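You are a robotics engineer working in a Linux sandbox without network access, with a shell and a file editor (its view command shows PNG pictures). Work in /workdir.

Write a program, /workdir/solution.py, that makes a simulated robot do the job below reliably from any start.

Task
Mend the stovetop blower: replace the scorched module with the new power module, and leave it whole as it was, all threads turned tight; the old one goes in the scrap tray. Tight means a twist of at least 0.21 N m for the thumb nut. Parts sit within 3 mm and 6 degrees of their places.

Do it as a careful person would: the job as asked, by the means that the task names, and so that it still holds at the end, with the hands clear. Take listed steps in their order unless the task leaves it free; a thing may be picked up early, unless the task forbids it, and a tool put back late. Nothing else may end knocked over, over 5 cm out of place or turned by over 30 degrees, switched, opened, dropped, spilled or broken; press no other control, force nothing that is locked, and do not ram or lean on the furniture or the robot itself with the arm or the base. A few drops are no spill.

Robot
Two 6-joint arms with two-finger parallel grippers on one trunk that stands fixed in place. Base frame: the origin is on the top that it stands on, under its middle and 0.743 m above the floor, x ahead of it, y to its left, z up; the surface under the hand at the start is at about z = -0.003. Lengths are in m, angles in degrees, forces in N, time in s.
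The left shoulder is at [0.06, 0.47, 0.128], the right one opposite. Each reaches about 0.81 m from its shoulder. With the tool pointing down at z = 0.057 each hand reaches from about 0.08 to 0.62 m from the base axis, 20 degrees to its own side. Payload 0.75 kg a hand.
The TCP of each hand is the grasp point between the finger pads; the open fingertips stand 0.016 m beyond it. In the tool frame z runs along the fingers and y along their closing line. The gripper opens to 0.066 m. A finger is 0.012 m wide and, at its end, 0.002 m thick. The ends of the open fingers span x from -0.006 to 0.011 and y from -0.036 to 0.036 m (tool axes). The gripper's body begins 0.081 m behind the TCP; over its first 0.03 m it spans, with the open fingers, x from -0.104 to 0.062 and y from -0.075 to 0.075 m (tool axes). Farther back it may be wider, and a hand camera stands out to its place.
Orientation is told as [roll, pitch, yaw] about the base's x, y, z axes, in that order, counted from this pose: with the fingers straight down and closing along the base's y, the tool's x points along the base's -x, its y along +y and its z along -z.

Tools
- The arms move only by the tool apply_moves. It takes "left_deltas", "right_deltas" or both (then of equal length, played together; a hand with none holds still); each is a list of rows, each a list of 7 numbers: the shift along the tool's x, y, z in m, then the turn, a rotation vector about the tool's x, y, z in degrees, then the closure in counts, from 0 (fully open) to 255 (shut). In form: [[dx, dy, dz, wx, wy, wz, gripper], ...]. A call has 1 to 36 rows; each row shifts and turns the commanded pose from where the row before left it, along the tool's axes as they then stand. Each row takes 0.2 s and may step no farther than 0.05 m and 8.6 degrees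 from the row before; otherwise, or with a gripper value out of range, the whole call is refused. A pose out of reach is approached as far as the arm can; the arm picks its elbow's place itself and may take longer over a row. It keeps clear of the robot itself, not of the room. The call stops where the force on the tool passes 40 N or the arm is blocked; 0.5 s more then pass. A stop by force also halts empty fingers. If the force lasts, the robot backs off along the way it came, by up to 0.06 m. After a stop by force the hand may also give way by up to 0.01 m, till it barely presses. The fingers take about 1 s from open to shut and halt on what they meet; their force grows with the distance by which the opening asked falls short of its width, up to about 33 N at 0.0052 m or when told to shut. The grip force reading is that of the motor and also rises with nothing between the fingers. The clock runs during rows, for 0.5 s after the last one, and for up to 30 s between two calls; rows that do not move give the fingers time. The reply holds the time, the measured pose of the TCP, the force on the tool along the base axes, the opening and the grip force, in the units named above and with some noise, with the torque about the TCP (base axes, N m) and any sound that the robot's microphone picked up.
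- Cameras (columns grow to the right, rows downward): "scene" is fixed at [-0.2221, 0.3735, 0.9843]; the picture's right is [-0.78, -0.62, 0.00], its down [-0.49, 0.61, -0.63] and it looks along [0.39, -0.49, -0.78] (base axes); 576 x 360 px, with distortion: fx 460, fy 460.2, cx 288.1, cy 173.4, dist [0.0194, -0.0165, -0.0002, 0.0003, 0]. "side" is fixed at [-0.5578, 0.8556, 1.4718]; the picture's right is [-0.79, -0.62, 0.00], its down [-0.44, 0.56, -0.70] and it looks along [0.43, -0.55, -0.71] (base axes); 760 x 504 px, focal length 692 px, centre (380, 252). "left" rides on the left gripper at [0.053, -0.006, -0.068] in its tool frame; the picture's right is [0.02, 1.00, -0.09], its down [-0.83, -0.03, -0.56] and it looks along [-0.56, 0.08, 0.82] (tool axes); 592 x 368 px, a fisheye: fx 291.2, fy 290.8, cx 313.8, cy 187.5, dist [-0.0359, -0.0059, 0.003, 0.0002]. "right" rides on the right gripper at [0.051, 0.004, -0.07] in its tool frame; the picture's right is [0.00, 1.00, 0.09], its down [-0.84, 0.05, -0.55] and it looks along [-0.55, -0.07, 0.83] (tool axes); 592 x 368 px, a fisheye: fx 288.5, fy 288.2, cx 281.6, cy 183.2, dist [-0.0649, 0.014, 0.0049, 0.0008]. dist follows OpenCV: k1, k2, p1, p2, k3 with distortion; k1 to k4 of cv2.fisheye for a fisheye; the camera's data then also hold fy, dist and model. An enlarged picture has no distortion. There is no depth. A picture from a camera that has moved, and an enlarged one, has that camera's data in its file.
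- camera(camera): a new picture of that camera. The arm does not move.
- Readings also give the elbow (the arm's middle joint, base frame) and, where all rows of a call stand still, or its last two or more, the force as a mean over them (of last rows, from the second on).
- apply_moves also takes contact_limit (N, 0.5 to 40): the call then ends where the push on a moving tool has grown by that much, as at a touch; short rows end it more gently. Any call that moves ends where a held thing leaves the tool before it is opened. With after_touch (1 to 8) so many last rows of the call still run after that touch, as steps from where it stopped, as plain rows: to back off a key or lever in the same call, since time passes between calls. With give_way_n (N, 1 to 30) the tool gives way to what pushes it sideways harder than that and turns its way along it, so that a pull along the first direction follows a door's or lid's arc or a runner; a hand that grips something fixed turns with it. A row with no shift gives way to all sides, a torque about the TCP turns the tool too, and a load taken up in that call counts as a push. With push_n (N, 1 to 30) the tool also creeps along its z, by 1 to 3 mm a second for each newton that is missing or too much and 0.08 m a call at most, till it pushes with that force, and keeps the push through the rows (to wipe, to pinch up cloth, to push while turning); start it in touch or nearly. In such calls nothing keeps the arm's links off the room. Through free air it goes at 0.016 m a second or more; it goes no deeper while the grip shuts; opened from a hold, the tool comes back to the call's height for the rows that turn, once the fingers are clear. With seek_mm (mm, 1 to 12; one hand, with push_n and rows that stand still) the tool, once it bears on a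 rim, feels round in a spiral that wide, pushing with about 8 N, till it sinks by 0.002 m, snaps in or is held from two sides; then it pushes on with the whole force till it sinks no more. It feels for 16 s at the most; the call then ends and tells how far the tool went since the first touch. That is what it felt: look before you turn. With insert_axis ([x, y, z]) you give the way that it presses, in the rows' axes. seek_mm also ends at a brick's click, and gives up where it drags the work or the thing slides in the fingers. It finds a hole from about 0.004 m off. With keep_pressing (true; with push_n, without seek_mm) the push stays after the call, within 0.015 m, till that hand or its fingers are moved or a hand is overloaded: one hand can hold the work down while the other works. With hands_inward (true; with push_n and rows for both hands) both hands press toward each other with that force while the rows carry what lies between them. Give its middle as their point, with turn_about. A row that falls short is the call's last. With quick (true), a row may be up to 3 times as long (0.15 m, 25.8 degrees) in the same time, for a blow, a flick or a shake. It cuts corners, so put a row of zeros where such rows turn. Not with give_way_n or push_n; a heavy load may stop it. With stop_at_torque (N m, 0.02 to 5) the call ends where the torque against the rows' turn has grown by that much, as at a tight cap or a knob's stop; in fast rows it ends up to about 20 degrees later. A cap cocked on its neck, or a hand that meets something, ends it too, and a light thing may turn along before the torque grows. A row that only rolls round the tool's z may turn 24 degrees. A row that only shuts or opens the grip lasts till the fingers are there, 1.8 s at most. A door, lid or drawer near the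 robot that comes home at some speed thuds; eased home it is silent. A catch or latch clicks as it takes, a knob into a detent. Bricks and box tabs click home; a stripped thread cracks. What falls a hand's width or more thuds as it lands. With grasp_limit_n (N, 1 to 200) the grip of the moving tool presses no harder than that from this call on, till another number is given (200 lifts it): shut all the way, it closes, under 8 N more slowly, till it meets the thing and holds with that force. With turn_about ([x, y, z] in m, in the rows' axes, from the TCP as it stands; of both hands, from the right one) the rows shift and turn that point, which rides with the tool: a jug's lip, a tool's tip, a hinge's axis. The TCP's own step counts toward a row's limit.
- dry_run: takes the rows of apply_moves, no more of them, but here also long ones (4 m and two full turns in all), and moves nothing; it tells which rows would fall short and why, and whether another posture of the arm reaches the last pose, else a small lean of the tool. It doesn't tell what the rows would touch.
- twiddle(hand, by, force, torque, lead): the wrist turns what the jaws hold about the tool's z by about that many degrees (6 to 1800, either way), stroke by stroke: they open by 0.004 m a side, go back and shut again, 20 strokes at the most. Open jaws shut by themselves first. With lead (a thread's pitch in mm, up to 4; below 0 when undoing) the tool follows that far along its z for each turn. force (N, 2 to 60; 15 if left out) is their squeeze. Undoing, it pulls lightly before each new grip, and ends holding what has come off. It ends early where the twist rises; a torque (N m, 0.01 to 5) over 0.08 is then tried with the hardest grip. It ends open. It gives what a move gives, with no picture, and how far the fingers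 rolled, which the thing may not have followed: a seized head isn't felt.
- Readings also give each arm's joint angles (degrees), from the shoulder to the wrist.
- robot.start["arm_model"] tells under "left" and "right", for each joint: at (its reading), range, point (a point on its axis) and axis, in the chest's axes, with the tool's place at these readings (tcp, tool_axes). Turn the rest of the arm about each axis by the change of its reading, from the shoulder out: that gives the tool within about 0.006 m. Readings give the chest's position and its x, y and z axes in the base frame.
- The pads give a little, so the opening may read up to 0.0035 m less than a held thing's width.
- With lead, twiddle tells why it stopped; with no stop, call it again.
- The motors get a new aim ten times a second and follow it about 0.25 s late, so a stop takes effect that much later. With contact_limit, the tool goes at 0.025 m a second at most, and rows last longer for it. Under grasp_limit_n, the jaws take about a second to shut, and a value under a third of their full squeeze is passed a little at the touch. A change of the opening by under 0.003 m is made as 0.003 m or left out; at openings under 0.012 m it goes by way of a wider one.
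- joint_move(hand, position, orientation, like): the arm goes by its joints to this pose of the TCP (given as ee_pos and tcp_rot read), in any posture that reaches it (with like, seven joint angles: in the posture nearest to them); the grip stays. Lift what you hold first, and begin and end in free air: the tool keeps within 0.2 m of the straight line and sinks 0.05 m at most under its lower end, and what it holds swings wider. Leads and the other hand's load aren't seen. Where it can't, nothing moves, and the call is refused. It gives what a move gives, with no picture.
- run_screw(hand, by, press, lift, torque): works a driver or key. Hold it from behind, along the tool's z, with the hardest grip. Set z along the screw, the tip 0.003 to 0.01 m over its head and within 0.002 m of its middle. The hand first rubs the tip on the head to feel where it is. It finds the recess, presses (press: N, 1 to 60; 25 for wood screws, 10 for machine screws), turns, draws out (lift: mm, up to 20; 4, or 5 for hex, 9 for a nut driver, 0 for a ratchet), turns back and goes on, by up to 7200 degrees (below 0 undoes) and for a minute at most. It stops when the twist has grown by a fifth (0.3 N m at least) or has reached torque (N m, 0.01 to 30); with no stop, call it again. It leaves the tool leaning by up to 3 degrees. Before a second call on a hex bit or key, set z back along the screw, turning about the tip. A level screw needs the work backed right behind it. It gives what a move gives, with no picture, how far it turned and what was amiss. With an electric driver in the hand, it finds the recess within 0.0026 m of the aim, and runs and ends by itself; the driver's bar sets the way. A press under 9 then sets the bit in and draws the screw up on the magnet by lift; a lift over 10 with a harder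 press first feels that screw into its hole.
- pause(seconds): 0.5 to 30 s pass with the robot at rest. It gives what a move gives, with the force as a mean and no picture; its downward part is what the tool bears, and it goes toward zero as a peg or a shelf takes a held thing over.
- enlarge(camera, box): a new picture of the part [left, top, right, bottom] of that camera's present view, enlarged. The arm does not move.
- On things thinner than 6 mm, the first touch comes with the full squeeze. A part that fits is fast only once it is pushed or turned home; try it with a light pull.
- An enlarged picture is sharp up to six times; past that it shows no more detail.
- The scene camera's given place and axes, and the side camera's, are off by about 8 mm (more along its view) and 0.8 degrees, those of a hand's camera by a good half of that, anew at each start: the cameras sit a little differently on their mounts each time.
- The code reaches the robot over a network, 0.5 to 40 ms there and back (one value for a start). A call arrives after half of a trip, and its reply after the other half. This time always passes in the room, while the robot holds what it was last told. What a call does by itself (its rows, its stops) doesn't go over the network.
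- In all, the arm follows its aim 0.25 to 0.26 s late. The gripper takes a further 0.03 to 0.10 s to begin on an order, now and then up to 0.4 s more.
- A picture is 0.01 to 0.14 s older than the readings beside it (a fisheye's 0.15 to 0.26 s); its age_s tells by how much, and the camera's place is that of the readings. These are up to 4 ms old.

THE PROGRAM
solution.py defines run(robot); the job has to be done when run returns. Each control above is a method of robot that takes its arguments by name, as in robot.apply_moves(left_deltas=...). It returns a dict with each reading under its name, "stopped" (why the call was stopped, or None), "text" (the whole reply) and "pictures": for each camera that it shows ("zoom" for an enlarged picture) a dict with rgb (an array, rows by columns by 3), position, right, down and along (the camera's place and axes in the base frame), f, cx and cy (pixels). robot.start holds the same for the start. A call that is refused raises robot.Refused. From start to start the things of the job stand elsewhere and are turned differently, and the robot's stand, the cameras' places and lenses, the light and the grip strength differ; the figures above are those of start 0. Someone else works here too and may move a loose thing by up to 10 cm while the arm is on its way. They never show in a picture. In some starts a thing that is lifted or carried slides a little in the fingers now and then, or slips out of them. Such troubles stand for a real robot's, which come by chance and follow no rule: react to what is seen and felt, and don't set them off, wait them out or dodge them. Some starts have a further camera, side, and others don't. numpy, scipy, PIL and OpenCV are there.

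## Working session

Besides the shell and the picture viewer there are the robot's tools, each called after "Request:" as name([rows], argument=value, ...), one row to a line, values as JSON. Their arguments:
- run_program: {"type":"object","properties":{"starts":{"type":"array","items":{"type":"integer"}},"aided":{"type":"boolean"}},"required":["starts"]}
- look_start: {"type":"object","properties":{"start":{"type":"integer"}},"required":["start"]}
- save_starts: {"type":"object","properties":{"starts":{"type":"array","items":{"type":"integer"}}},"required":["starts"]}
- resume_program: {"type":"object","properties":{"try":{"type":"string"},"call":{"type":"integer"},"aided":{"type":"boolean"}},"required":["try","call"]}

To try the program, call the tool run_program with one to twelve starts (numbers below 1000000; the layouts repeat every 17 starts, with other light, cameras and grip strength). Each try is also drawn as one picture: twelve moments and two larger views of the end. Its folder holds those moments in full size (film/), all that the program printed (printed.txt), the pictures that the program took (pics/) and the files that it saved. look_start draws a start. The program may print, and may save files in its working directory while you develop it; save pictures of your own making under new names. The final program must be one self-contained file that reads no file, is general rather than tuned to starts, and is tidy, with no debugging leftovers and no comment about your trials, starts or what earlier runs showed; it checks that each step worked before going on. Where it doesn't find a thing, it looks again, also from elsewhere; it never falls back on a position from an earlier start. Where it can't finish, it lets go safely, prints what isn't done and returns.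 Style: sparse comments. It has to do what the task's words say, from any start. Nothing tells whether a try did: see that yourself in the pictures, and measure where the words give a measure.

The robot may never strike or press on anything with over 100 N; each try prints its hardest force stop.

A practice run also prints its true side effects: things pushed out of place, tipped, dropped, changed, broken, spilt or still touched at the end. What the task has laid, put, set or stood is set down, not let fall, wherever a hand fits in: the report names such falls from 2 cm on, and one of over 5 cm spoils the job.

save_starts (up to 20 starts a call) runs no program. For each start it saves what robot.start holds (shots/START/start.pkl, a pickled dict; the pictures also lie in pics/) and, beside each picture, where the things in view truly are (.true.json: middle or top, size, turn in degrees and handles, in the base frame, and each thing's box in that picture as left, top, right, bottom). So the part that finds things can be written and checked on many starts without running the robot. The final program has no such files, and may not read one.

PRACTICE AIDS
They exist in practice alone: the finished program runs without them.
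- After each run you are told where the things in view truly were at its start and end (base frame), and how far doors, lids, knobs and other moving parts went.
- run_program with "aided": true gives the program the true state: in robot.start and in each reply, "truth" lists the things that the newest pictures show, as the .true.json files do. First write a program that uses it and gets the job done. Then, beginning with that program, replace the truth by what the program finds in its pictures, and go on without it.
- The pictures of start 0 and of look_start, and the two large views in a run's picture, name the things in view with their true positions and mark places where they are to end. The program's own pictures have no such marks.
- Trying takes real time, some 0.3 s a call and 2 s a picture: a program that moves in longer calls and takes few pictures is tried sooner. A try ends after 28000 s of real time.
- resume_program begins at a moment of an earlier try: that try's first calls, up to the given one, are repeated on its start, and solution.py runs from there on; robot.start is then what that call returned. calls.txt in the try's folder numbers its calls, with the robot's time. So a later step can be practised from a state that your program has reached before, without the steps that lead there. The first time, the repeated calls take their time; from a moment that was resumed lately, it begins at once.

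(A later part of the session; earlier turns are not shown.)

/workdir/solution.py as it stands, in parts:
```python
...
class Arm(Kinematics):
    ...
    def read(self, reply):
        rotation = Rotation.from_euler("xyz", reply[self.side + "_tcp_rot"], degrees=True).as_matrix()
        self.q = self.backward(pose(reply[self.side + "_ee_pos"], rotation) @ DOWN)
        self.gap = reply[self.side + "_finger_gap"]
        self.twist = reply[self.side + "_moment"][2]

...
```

Request:
run_program(starts=[195,196,197,198,200,201,202,203,204,205,206,208], aided=false)

```text
start 195: the program ran to its end; ended at 2065 s after 1113 calls; force stops 0; side effects: none; picture: runs/053_start195/film.png
truly, at the start (base frame, m): blower foot middle [0.132, 0.002, 0.068], turned -72.0 degrees; power module middle [0.04, -0.147, -0.004], turned -155.0 degrees; copper plate middle [0.132, 0.002, 0.084], turned -72.0 degrees; heat sink middle [0.132, 0.002, 0.107], turned -72.0 degrees; motor bracket middle [0.12, -0.002, 0.145], turned -72.0 degrees; propeller middle [0.092, -0.012, 0.15], turned -72.0 degrees; thumb nut middle [0.117, 0.049, 0.141], turned 54.0 degrees; thumb nut middle [0.148, -0.046, 0.142], turned 105.0 degrees; scorched module middle [0.132, 0.002, 0.074], turned -72.0 degrees; scrap top [0.22, -0.119, -0.006], turned 24.0 degrees; scrap tray middle [0.22, -0.119, 0.002], turned 24.0 degrees; leaflet middle [0.363, 0.297, 0.133], turned -78.0 degrees
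truly, at the end (base frame, m): blower foot middle [0.116, 0.002, 0.068], turned -74.0 degrees; power module middle [0.116, 0.002, 0.074], turned 105.0 degrees; copper plate middle [0.116, 0.002, 0.084], turned -75.0 degrees; heat sink middle [0.116, 0.003, 0.107], turned -75.0 degrees; motor bracket middle [0.104, -0.001, 0.145], turned -74.0 degrees; propeller middle [0.075, -0.009, 0.15], turned -74.0 degrees; thumb nut middle [0.102, 0.05, 0.141], turned -128.0 degrees; thumb nut middle [0.129, -0.046, 0.141], turned 60.0 degrees; scorched module middle [0.219, -0.12, 0.0], turned -66.0 degrees; scrap top [0.22, -0.119, -0.006], turned 24.0 degrees; leaflet middle [0.363, 0.297, 0.133], turned -78.0 degrees
Mishap: stopped in row 12 (right hand): the held thing left the tool; the commanded pose is now the measured one
The blower is mended, and the scorched module is in the scrap tray.

start 196: the program ran to its end; ended at 1927 s after 853 calls; force stops 0; side effects: none; picture: runs/053_start196/film.png
truly, at the start (base frame, m): blower foot middle [0.136, -0.013, 0.077], turned -100.0 degrees; power module middle [0.043, -0.113, 0.002], turned -159.0 degrees; copper plate middle [0.136, -0.013, 0.093], turned -100.0 degrees; heat sink middle [0.136, -0.013, 0.117], turned -100.0 degrees; motor bracket middle [0.123, -0.01, 0.157], turned -100.0 degrees; propeller middle [0.093, -0.005, 0.163], turned -100.0 degrees; thumb nut middle [0.146, 0.038, 0.155], turned -116.0 degrees; thumb nut middle [0.127, -0.064, 0.153], turned -100.0 degrees; scorched module middle [0.136, -0.013, 0.083], turned -100.0 degrees; scrap top [0.222, -0.257, 0.0], turned -89.0 degrees; leaflet middle [0.326, 0.369, 0.12], turned -76.0 degrees; scrap tray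 middle [0.222, -0.257, 0.008], turned -89.0 degrees
truly, at the end (base frame, m): blower foot middle [0.134, -0.028, 0.077], turned -123.0 degrees; power module middle [0.134, -0.028, 0.083], turned -33.0 degrees; copper plate middle [0.135, -0.028, 0.094], turned -123.0 degrees; heat sink middle [0.134, -0.029, 0.117], turned -123.0 degrees; motor bracket middle [0.122, -0.021, 0.157], turned -123.0 degrees; propeller middle [0.097, -0.004, 0.163], turned -123.0 degrees; thumb nut middle [0.162, 0.015, 0.154], turned 154.0 degrees; thumb nut middle [0.106, -0.072, 0.153], turned -135.0 degrees; scorched module middle [0.219, -0.26, 0.006], turned 2.0 degrees; scrap top [0.222, -0.257, 0.0], turned -89.0 degrees; leaflet middle [0.326, 0.369, 0.12], turned -76.0 degrees; scrap tray middle [0.222, -0.257, 0.008], turned -89.0 degrees
Mishap: stopped in row 16 (right hand): the held thing left the tool; the commanded pose is now the measured one
Mishap: stopped in row 17 (right hand): the held thing left the tool; the commanded pose is now the measured one
Mishap: stopped in row 28 (right hand): the held thing left the tool; the commanded pose is now the measured one
The blower is mended, and the scorched module is in the scrap tray.

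start 197: the program ran to its end; ended at 2008 s after 1022 calls; force stops 0; side effects: none; picture: runs/053_start197/film.png
truly, at the start (base frame, m): blower foot middle [0.131, 0.097, 0.071], turned -32.0 degrees; power module middle [0.106, -0.274, 0.004], turned 159.0 degrees; copper plate middle [0.131, 0.097, 0.085], turned -32.0 degrees; heat sink middle [0.131, 0.097, 0.107], turned -32.0 degrees; motor bracket middle [0.125, 0.087, 0.142], turned -32.0 degrees; propeller middle [0.11, 0.063, 0.147], turned -32.0 degrees; thumb nut middle [0.092, 0.122, 0.14], turned 25.0 degrees; thumb nut middle [0.17, 0.072, 0.14], turned -42.0 degrees; scorched module middle [0.131, 0.097, 0.076], turned -32.0 degrees; scrap top [0.254, -0.13, 0.002], turned 128.0 degrees; leaflet middle [0.421, 0.205, 0.123], turned -103.0 degrees
truly, at the end (base frame, m): blower foot middle [0.129, 0.098, 0.071], turned -39.0 degrees; power module middle [0.129, 0.097, 0.076], turned 51.0 degrees; copper plate middle [0.129, 0.097, 0.085], turned -39.0 degrees; heat sink middle [0.129, 0.097, 0.107], turned -39.0 degrees; motor bracket middle [0.121, 0.088, 0.142], turned -39.0 degrees; propeller middle [0.104, 0.067, 0.147], turned -39.0 degrees; thumb nut middle [0.093, 0.127, 0.139], turned -108.0 degrees; thumb nut middle [0.165, 0.069, 0.139], turned 136.0 degrees; scorched module middle [0.251, -0.138, 0.008], turned 38.0 degrees; scrap top [0.254, -0.13, 0.002], turned 128.0 degrees; leaflet middle [0.421, 0.205, 0.123], turned -103.0 degrees; scrap tray middle [0.254, -0.13, 0.01], turned 128.0 degrees
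Mishap: the fingers missed the heat sink
The blower is mended, and the scorched module is in the scrap tray.

start 198: the program ran to its end; ended at 1733 s after 828 calls; force stops 0; side effects: none; picture: runs/053_start198/film.png
truly, at the start (base frame, m): blower foot middle [0.154, -0.141, 0.067], turned -108.0 degrees; power module middle [0.111, 0.012, 0.0], turned 51.0 degrees; copper plate middle [0.154, -0.141, 0.081], turned -108.0 degrees; heat sink middle [0.154, -0.141, 0.102], turned -108.0 degrees; motor bracket middle [0.143, -0.137, 0.138], turned -108.0 degrees; propeller middle [0.117, -0.129, 0.143], turned -108.0 degrees; thumb nut middle [0.169, -0.097, 0.136], turned 8.0 degrees; thumb nut middle [0.14, -0.185, 0.134], turned -108.0 degrees; scrap top [0.023, -0.307, -0.002], turned -163.0 degrees; leaflet middle [0.46, 0.161, 0.135], turned -97.0 degrees; scrap tray middle [0.023, -0.307, 0.006], turned -163.0 degrees
truly, at the end (base frame, m): blower foot middle [0.151, -0.135, 0.067], turned -123.0 degrees; power module middle [0.151, -0.136, 0.072], turned 57.0 degrees; copper plate middle [0.151, -0.135, 0.081], turned -123.0 degrees; heat sink middle [0.151, -0.135, 0.102], turned -123.0 degrees; motor bracket middle [0.141, -0.129, 0.138], turned -123.0 degrees; propeller middle [0.117, -0.114, 0.143], turned -123.0 degrees; thumb nut middle [0.176, -0.097, 0.134], turned 50.0 degrees; thumb nut middle [0.125, -0.174, 0.134], turned -149.0 degrees; scorched module middle [0.026, -0.308, 0.003], turned -72.0 degrees; scrap top [0.023, -0.307, -0.002], turned -163.0 degrees; leaflet middle [0.46, 0.161, 0.135], turned -97.0 degrees; scrap tray middle [0.023, -0.307, 0.006], turned -163.0 degrees
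Mishap: stopped in row 7 (right hand): the held thing left the tool; the commanded pose is now the measured one
The blower is mended, and the scorched module is in the scrap tray.

start 200: the program ran to its end; ended at 2046 s after 1049 calls; force stops 0; side effects: none; picture: runs/053_start200/film.png
truly, at the start (base frame, m): blower foot middle [0.171, 0.098, 0.075], turned -125.0 degrees; power module middle [0.202, -0.031, 0.0], turned -21.0 degrees; copper plate middle [0.171, 0.098, 0.091], turned -125.0 degrees; heat sink middle [0.17, 0.098, 0.115], turned -125.0 degrees; motor bracket middle [0.159, 0.106, 0.155], turned -125.0 degrees; propeller middle [0.134, 0.123, 0.161], turned -125.0 degrees; thumb nut middle [0.2, 0.14, 0.152], turned 164.0 degrees; thumb nut middle [0.141, 0.055, 0.152], turned -6.0 degrees; scorched module middle [0.171, 0.098, 0.081], turned -125.0 degrees; scrap top [0.204, -0.233, -0.002], turned -91.0 degrees; leaflet middle [0.339, 0.446, 0.12], turned -83.0 degrees; scrap tray middle [0.204, -0.233, 0.006], turned -91.0 degrees
truly, at the end (base frame, m): blower foot middle [0.172, 0.102, 0.075], turned -127.0 degrees; power module middle [0.173, 0.102, 0.081], turned 143.0 degrees; copper plate middle [0.173, 0.102, 0.091], turned -126.0 degrees; heat sink middle [0.173, 0.102, 0.115], turned -127.0 degrees; motor bracket middle [0.161, 0.11, 0.155], turned -127.0 degrees; propeller middle [0.137, 0.129, 0.161], turned -127.0 degrees; thumb nut middle [0.203, 0.144, 0.151], turned -126.0 degrees; thumb nut middle [0.141, 0.061, 0.151], turned 5.0 degrees; scorched module middle [0.205, -0.237, 0.004], turned 178.0 degrees; scrap top [0.204, -0.233, -0.002], turned -91.0 degrees; leaflet middle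 [0.339, 0.446, 0.12], turned -83.0 degrees; scrap tray middle [0.204, -0.233, 0.006], turned -91.0 degrees
The blower is mended, and the scorched module is in the scrap tray.

start 201: the program ran to its end; ended at 2112 s after 1062 calls; force stops 0; side effects: none; picture: runs/053_start201/film.png
truly, at the start (base frame, m): blower foot middle [0.083, 0.171, 0.07], turned -122.0 degrees; power module middle [0.204, -0.013, 0.003], turned -113.0 degrees; copper plate middle [0.083, 0.171, 0.085], turned -122.0 degrees; heat sink middle [0.083, 0.171, 0.107], turned -122.0 degrees; motor bracket middle [0.073, 0.177, 0.143], turned -122.0 degrees; propeller middle [0.049, 0.192, 0.148], turned -122.0 degrees; thumb nut middle [0.108, 0.21, 0.139], turned -122.0 degrees; thumb nut middle [0.059, 0.131, 0.141], turned -42.0 degrees; scorched module middle [0.083, 0.171, 0.076], turned -122.0 degrees; scrap top [0.158, -0.248, 0.001], turned -89.0 degrees; leaflet middle [0.382, 0.276, 0.14], turned -96.0 degrees; scrap tray middle [0.158, -0.248, 0.009], turned -89.0 degrees
truly, at the end (base frame, m): blower foot middle [0.09, 0.168, 0.07], turned -124.0 degrees; power module middle [0.09, 0.169, 0.076], turned -124.0 degrees; copper plate middle [0.089, 0.169, 0.085], turned -124.0 degrees; heat sink middle [0.089, 0.169, 0.107], turned -124.0 degrees; motor bracket middle [0.08, 0.176, 0.143], turned -124.0 degrees; propeller middle [0.057, 0.191, 0.148], turned -124.0 degrees; thumb nut middle [0.116, 0.207, 0.139], turned 61.0 degrees; thumb nut middle [0.063, 0.13, 0.139], turned -78.0 degrees; scorched module middle [0.156, -0.254, 0.007], turned 92.0 degrees; scrap top [0.158, -0.248, 0.001], turned -89.0 degrees; leaflet middle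 [0.382, 0.276, 0.14], turned -96.0 degrees; scrap tray middle [0.158, -0.248, 0.009], turned -89.0 degrees
The blower is mended, and the scorched module is in the scrap tray.

start 202: the program ran to its end; ended at 2238 s after 1176 calls; force stops 0; side effects: none; picture: runs/053_start202/film.png
truly, at the start (base frame, m): blower foot middle [0.163, -0.01, 0.07], turned -66.0 degrees; power module middle [0.177, 0.148, 0.003], turned 120.0 degrees; copper plate middle [0.163, -0.01, 0.084], turned -66.0 degrees; heat sink middle [0.163, -0.01, 0.105], turned -66.0 degrees; motor bracket middle [0.152, -0.015, 0.141], turned -66.0 degrees; propeller middle [0.127, -0.026, 0.146], turned -66.0 degrees; thumb nut middle [0.145, 0.033, 0.137], turned -66.0 degrees; thumb nut middle [0.182, -0.052, 0.139], turned 33.0 degrees; scrap top [0.196, -0.244, 0.001], turned -96.0 degrees; scrap tray middle [0.196, -0.244, 0.009], turned -96.0 degrees; leaflet middle [0.394, 0.283, 0.129], turned -91.0 degrees
truly, at the end (base frame, m): blower foot middle [0.146, -0.006, 0.07], turned -68.0 degrees; power module middle [0.146, -0.005, 0.075], turned 22.0 degrees; copper plate middle [0.146, -0.005, 0.084], turned -68.0 degrees; heat sink middle [0.145, -0.005, 0.105], turned -68.0 degrees; motor bracket middle [0.135, -0.01, 0.141], turned -68.0 degrees; propeller middle [0.11, -0.021, 0.146], turned -68.0 degrees; thumb nut middle [0.128, 0.037, 0.138], turned -119.0 degrees; thumb nut middle [0.163, -0.048, 0.137], turned -172.0 degrees; scorched module middle [0.193, -0.245, 0.007], turned -5.0 degrees; scrap top [0.196, -0.244, 0.001], turned -96.0 degrees; leaflet middle [0.394, 0.283, 0.129], turned -91.0 degrees; scrap tray middle [0.196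, -0.244, 0.009], turned -96.0 degrees
The blower is mended, and the scorched module is in the scrap tray.

start 203: the program ran to its end; ended at 2441 s after 1329 calls; force stops 0; side effects: none; picture: runs/053_start203/film.png
truly, at the start (base frame, m): blower foot middle [0.161, 0.017, 0.072], turned -108.0 degrees; power module middle [0.199, 0.189, 0.005], turned -54.0 degrees; copper plate middle [0.161, 0.017, 0.087], turned -108.0 degrees; heat sink middle [0.161, 0.017, 0.109], turned -108.0 degrees; motor bracket middle [0.149, 0.02, 0.145], turned -107.0 degrees; propeller middle [0.122, 0.029, 0.15], turned -107.0 degrees; thumb nut middle [0.175, 0.061, 0.142], turned -11.0 degrees; thumb nut middle [0.147, -0.028, 0.141], turned -108.0 degrees; scorched module middle [0.161, 0.017, 0.078], turned -108.0 degrees; scrap top [0.09, -0.226, 0.003], turned -23.0 degrees; leaflet middle [0.446, 0.29, 0.139], turned -86.0 degrees; scrap tray middle [0.09, -0.226, 0.011], turned -23.0 degrees
truly, at the end (base frame, m): blower foot middle [0.164, 0.024, 0.072], turned -100.0 degrees; power module middle [0.164, 0.024, 0.078], turned 170.0 degrees; copper plate middle [0.164, 0.025, 0.087], turned -100.0 degrees; heat sink middle [0.164, 0.025, 0.109], turned -100.0 degrees; motor bracket middle [0.152, 0.027, 0.145], turned -100.0 degrees; propeller middle [0.124, 0.032, 0.15], turned -100.0 degrees; thumb nut middle [0.173, 0.07, 0.141], turned 20.0 degrees; thumb nut middle [0.156, -0.022, 0.141], turned 74.0 degrees; scorched module middle [0.089, -0.226, 0.008], turned 67.0 degrees; scrap top [0.09, -0.226, 0.003], turned -23.0 degrees; leaflet middle [0.446, 0.29, 0.139], turned -86.0 degrees; scrap tray middle [0.09, -0.226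, 0.011], turned -23.0 degrees
The blower is mended, and the scorched module is in the scrap tray.

start 204: the program ran to its end; ended at 2267 s after 1213 calls; force stops 0; side effects: none; picture: runs/053_start204/film.png
truly, at the start (base frame, m): blower foot middle [0.129, 0.068, 0.077], turned -10.0 degrees; power module middle [0.099, -0.051, 0.003], turned -172.0 degrees; copper plate middle [0.129, 0.068, 0.093], turned -10.0 degrees; heat sink middle [0.129, 0.068, 0.117], turned -10.0 degrees; motor bracket middle [0.126, 0.055, 0.156], turned -10.0 degrees; propeller middle [0.121, 0.025, 0.162], turned -10.0 degrees; thumb nut middle [0.078, 0.077, 0.152], turned -10.0 degrees; thumb nut middle [0.179, 0.059, 0.153], turned 65.0 degrees; scorched module middle [0.129, 0.068, 0.083], turned -10.0 degrees; scrap top [0.069, -0.234, 0.0], turned 6.0 degrees; leaflet middle [0.449, 0.2, 0.136], turned -81.0 degrees
truly, at the end (base frame, m): blower foot middle [0.133, 0.073, 0.077], turned -10.0 degrees; power module middle [0.133, 0.074, 0.083], turned 170.0 degrees; copper plate middle [0.133, 0.074, 0.093], turned -10.0 degrees; heat sink middle [0.133, 0.074, 0.117], turned -10.0 degrees; motor bracket middle [0.131, 0.061, 0.156], turned -10.0 degrees; propeller middle [0.126, 0.031, 0.162], turned -10.0 degrees; thumb nut middle [0.083, 0.082, 0.152], turned 21.0 degrees; thumb nut middle [0.184, 0.064, 0.152], turned -147.0 degrees; scorched module middle [0.069, -0.236, 0.007], turned 97.0 degrees; scrap top [0.069, -0.234, 0.0], turned 6.0 degrees; leaflet middle [0.449, 0.2, 0.136], turned -81.0 degrees; scrap tray middle [0.069, -0.234, 0.009], turned 6.0 degrees
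Mishap: stopped in row 6 (left hand): the held thing left the tool; the commanded pose is now the measured one
Mishap: the heat sink has slid in the fingers
The blower is mended, and the scorched module is in the scrap tray.

start 205: the program ran to its end; ended at 2044 s after 998 calls; force stops 0; side effects: none; picture: runs/053_start205/film.png
truly, at the start (base frame, m): blower foot middle [0.257, -0.101, 0.076], turned -91.0 degrees; power module middle [0.273, 0.095, -0.001], turned 111.0 degrees; copper plate middle [0.257, -0.101, 0.093], turned -91.0 degrees; heat sink middle [0.257, -0.101, 0.117], turned -91.0 degrees; motor bracket middle [0.243, -0.101, 0.158], turned -91.0 degrees; propeller middle [0.212, -0.1, 0.164], turned -91.0 degrees; thumb nut middle [0.259, -0.048, 0.155], turned -61.0 degrees; thumb nut middle [0.256, -0.154, 0.154], turned -91.0 degrees; scorched module middle [0.257, -0.101, 0.082], turned -91.0 degrees; scrap top [0.218, -0.299, -0.004], turned -89.0 degrees; leaflet middle [0.481, 0.306, 0.118], turned -78.0 degrees; scrap tray middle [0.218, -0.299, 0.004], turned -89.0 degrees
truly, at the end (base frame, m): blower foot middle [0.254, -0.099, 0.076], turned -90.0 degrees; power module middle [0.254, -0.099, 0.082], turned 180.0 degrees; copper plate middle [0.253, -0.099, 0.093], turned -90.0 degrees; heat sink middle [0.254, -0.099, 0.117], turned -90.0 degrees; motor bracket middle [0.24, -0.099, 0.158], turned -90.0 degrees; propeller middle [0.209, -0.099, 0.164], turned -90.0 degrees; thumb nut middle [0.254, -0.046, 0.154], turned -127.0 degrees; thumb nut middle [0.254, -0.153, 0.154], turned 31.0 degrees; scorched module middle [0.221, -0.302, 0.003], turned -180.0 degrees; scrap top [0.218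, -0.299, -0.004], turned -89.0 degrees; scrap tray middle [0.218, -0.299, 0.004], turned -89.0 degrees; leaflet middle [0.481, 0.306, 0.118], turned -78.0 degrees
Mishap: the fingers missed the power module
The blower is mended, and the scorched module is in the scrap tray.

start 206: the program ran to its end; ended at 2240 s after 1056 calls; force stops 0; side effects: none; picture: runs/053_start206/film.png
truly, at the start (base frame, m): blower foot middle [0.135, -0.053, 0.081], turned -68.0 degrees; power module middle [0.151, 0.073, 0.002], turned -180.0 degrees; copper plate middle [0.135, -0.053, 0.097], turned -68.0 degrees; heat sink middle [0.135, -0.053, 0.122], turned -68.0 degrees; motor bracket middle [0.122, -0.058, 0.164], turned -68.0 degrees; propeller middle [0.092, -0.07, 0.17], turned -68.0 degrees; thumb nut middle [0.115, -0.003, 0.161], turned -135.0 degrees; thumb nut middle [0.155, -0.104, 0.162], turned 54.0 degrees; scrap top [0.136, -0.288, 0.0], turned -87.0 degrees; leaflet middle [0.446, 0.212, 0.12], turned -99.0 degrees; scrap tray middle [0.136, -0.288, 0.008], turned -87.0 degrees
truly, at the end (base frame, m): blower foot middle [0.135, -0.068, 0.081], turned -64.0 degrees; power module middle [0.135, -0.068, 0.087], turned 116.0 degrees; copper plate middle [0.134, -0.068, 0.098], turned -64.0 degrees; heat sink middle [0.135, -0.067, 0.122], turned -64.0 degrees; motor bracket middle [0.122, -0.074, 0.164], turned -64.0 degrees; propeller middle [0.093, -0.088, 0.17], turned -64.0 degrees; thumb nut middle [0.111, -0.019, 0.16], turned 57.0 degrees; thumb nut middle [0.159, -0.116, 0.16], turned 36.0 degrees; scorched module middle [0.132, -0.295, 0.006], turned 3.0 degrees; scrap top [0.136, -0.288, 0.0], turned -87.0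 degrees; scrap tray middle [0.136, -0.288, 0.008], turned -87.0 degrees; leaflet middle [0.446, 0.212, 0.12], turned -99.0 degrees
The blower is mended, and the scorched module is in the scrap tray.

start 208: the program ran to its end; ended at 1826 s after 942 calls; force stops 0; side effects: none; picture: runs/053_start208/film.png
truly, at the start (base frame, m): blower foot middle [0.185, -0.064, 0.073], turned -92.0 degrees; power module middle [-0.004, -0.181, -0.002], turned -175.0 degrees; copper plate middle [0.185, -0.064, 0.089], turned -92.0 degrees; heat sink middle [0.185, -0.064, 0.113], turned -92.0 degrees; motor bracket middle [0.172, -0.064, 0.153], turned -92.0 degrees; propeller middle [0.141, -0.063, 0.159], turned -92.0 degrees; thumb nut middle [0.187, -0.012, 0.15], turned -33.0 degrees; thumb nut middle [0.183, -0.116, 0.151], turned 156.0 degrees; scorched module middle [0.185, -0.064, 0.079], turned -92.0 degrees; scrap top [0.191, -0.242, -0.004], turned -104.0 degrees; leaflet middle [0.386, 0.395, 0.132], turned -106.0 degrees; scrap tray middle [0.191, -0.242, 0.004], turned -104.0 degrees
truly, at the end (base frame, m): blower foot middle [0.182, -0.062, 0.073], turned -94.0 degrees; power module middle [0.182, -0.061, 0.079], turned -95.0 degrees; copper plate middle [0.182, -0.062, 0.089], turned -95.0 degrees; heat sink middle [0.182, -0.062, 0.113], turned -94.0 degrees; motor bracket middle [0.169, -0.061, 0.153], turned -94.0 degrees; propeller middle [0.139, -0.059, 0.159], turned -94.0 degrees; thumb nut middle [0.186, -0.01, 0.149], turned 25.0 degrees; thumb nut middle [0.178, -0.113, 0.149], turned -180.0 degrees; scorched module middle [0.19, -0.244, 0.002], turned 167.0 degrees; scrap top [0.191, -0.242, -0.004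], turned -104.0 degrees; leaflet middle [0.386, 0.395, 0.132], turned -106.0 degrees; scrap tray middle [0.191, -0.242, 0.004], turned -104.0 degrees
The blower is mended, and the scorched module is in the scrap tray.
```

```bash
cd /workdir && cmp solution.py dev/sol_053.py && echo same && wc -l solution.py && python -c "import ast;ast.parse(open('solution.py').read())" && grep -nE "open\(|pickle|imread|imwrite|np\.load|truth" solution.py | head; ls -d runs/053*; ls runs/053_start196; du -sh /workdir
```

```text
same
2176 solution.py
runs/053_start195
runs/053_start196
runs/053_start197
runs/053_start198
runs/053_start200
runs/053_start201
runs/053_start202
runs/053_start203
runs/053_start204
runs/053_start205
runs/053_start206
runs/053_start208
calls.txt
film
film.png
pics
printed.txt
solution.py
2.6G	/workdir
```

```bash
cd /workdir && for d in runs/053_start*; do [ -d $d ] && { echo "== $d"; cat $d/printed.txt | tail -15; }; done
```

```text
== runs/053_start195
Mishap: stopped in row 12 (right hand): the held thing left the tool; the commanded pose is now the measured one
The blower is mended, and the scorched module is in the scrap tray.
== runs/053_start196
Mishap: stopped in row 16 (right hand): the held thing left the tool; the commanded pose is now the measured one
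Mishap: stopped in row 17 (right hand): the held thing left the tool; the commanded pose is now the measured one
Mishap: stopped in row 28 (right hand): the held thing left the tool; the commanded pose is now the measured one
The blower is mended, and the scorched module is in the scrap tray.
== runs/053_start197
Mishap: the fingers missed the heat sink
The blower is mended, and the scorched module is in the scrap tray.
== runs/053_start198
Mishap: stopped in row 7 (right hand): the held thing left the tool; the commanded pose is now the measured one
The blower is mended, and the scorched module is in the scrap tray.
== runs/053_start200
The blower is mended, and the scorched module is in the scrap tray.
== runs/053_start201
The blower is mended, and the scorched module is in the scrap tray.
== runs/053_start202
The blower is mended, and the scorched module is in the scrap tray.
== runs/053_start203
The blower is mended, and the scorched module is in the scrap tray.
== runs/053_start204
Mishap: stopped in row 6 (left hand): the held thing left the tool; the commanded pose is now the measured one
Mishap: the heat sink has slid in the fingers
The blower is mended, and the scorched module is in the scrap tray.
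== runs/053_start205
Mishap: the fingers missed the power module
The blower is mended, and the scorched module is in the scrap tray.
== runs/053_start206
The blower is mended, and the scorched module is in the scrap tray.
== runs/053_start208
The blower is mended, and the scorched module is in the scrap tray.
```

View /workdir/runs/053_start196/film.png

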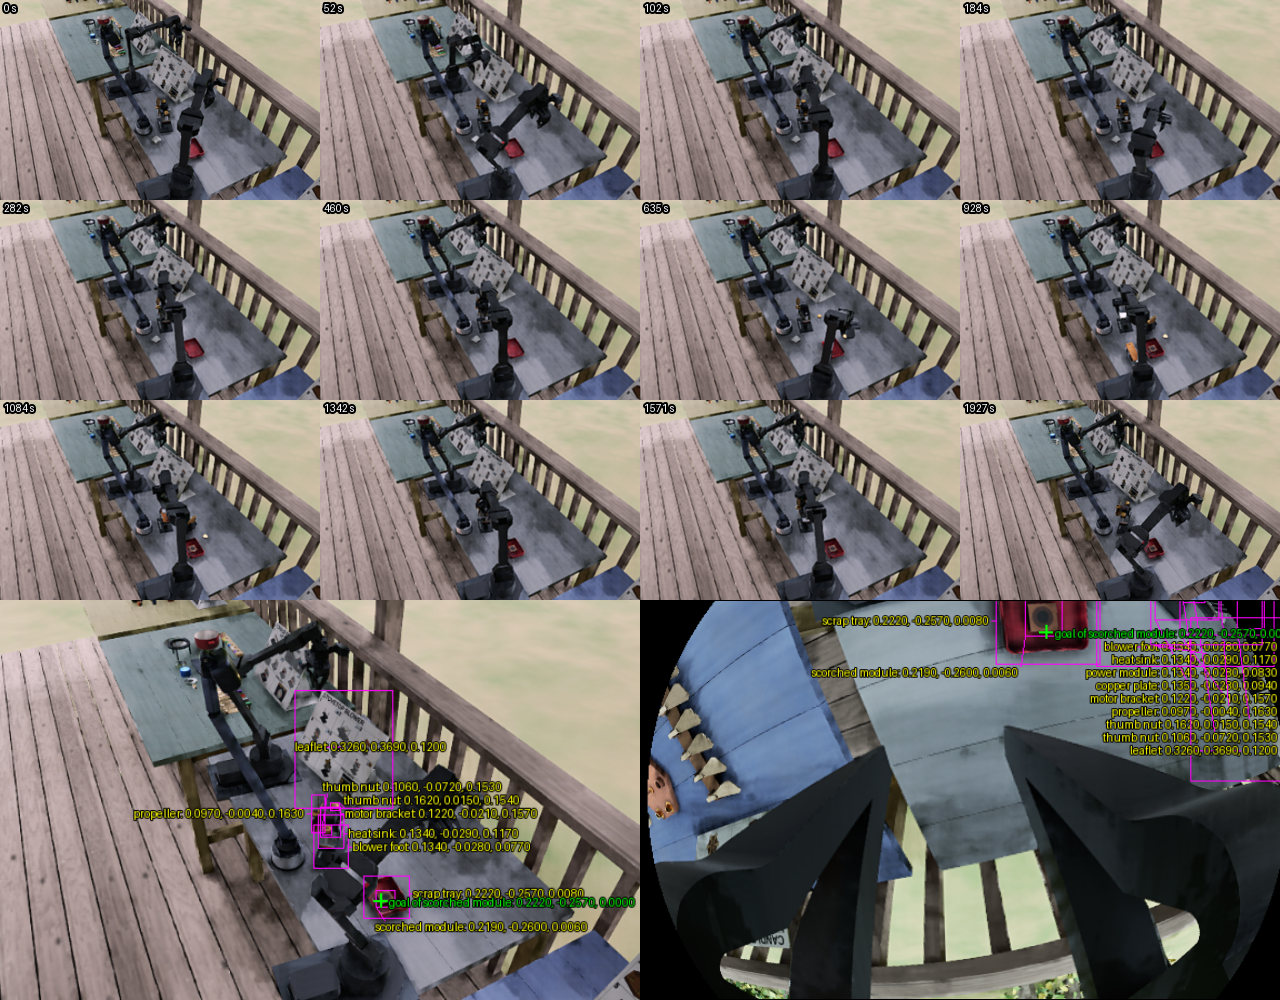

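```bash
cd /workdir && cmp solution.py runs/053_start196/solution.py && echo identical
```

```text
identical
```

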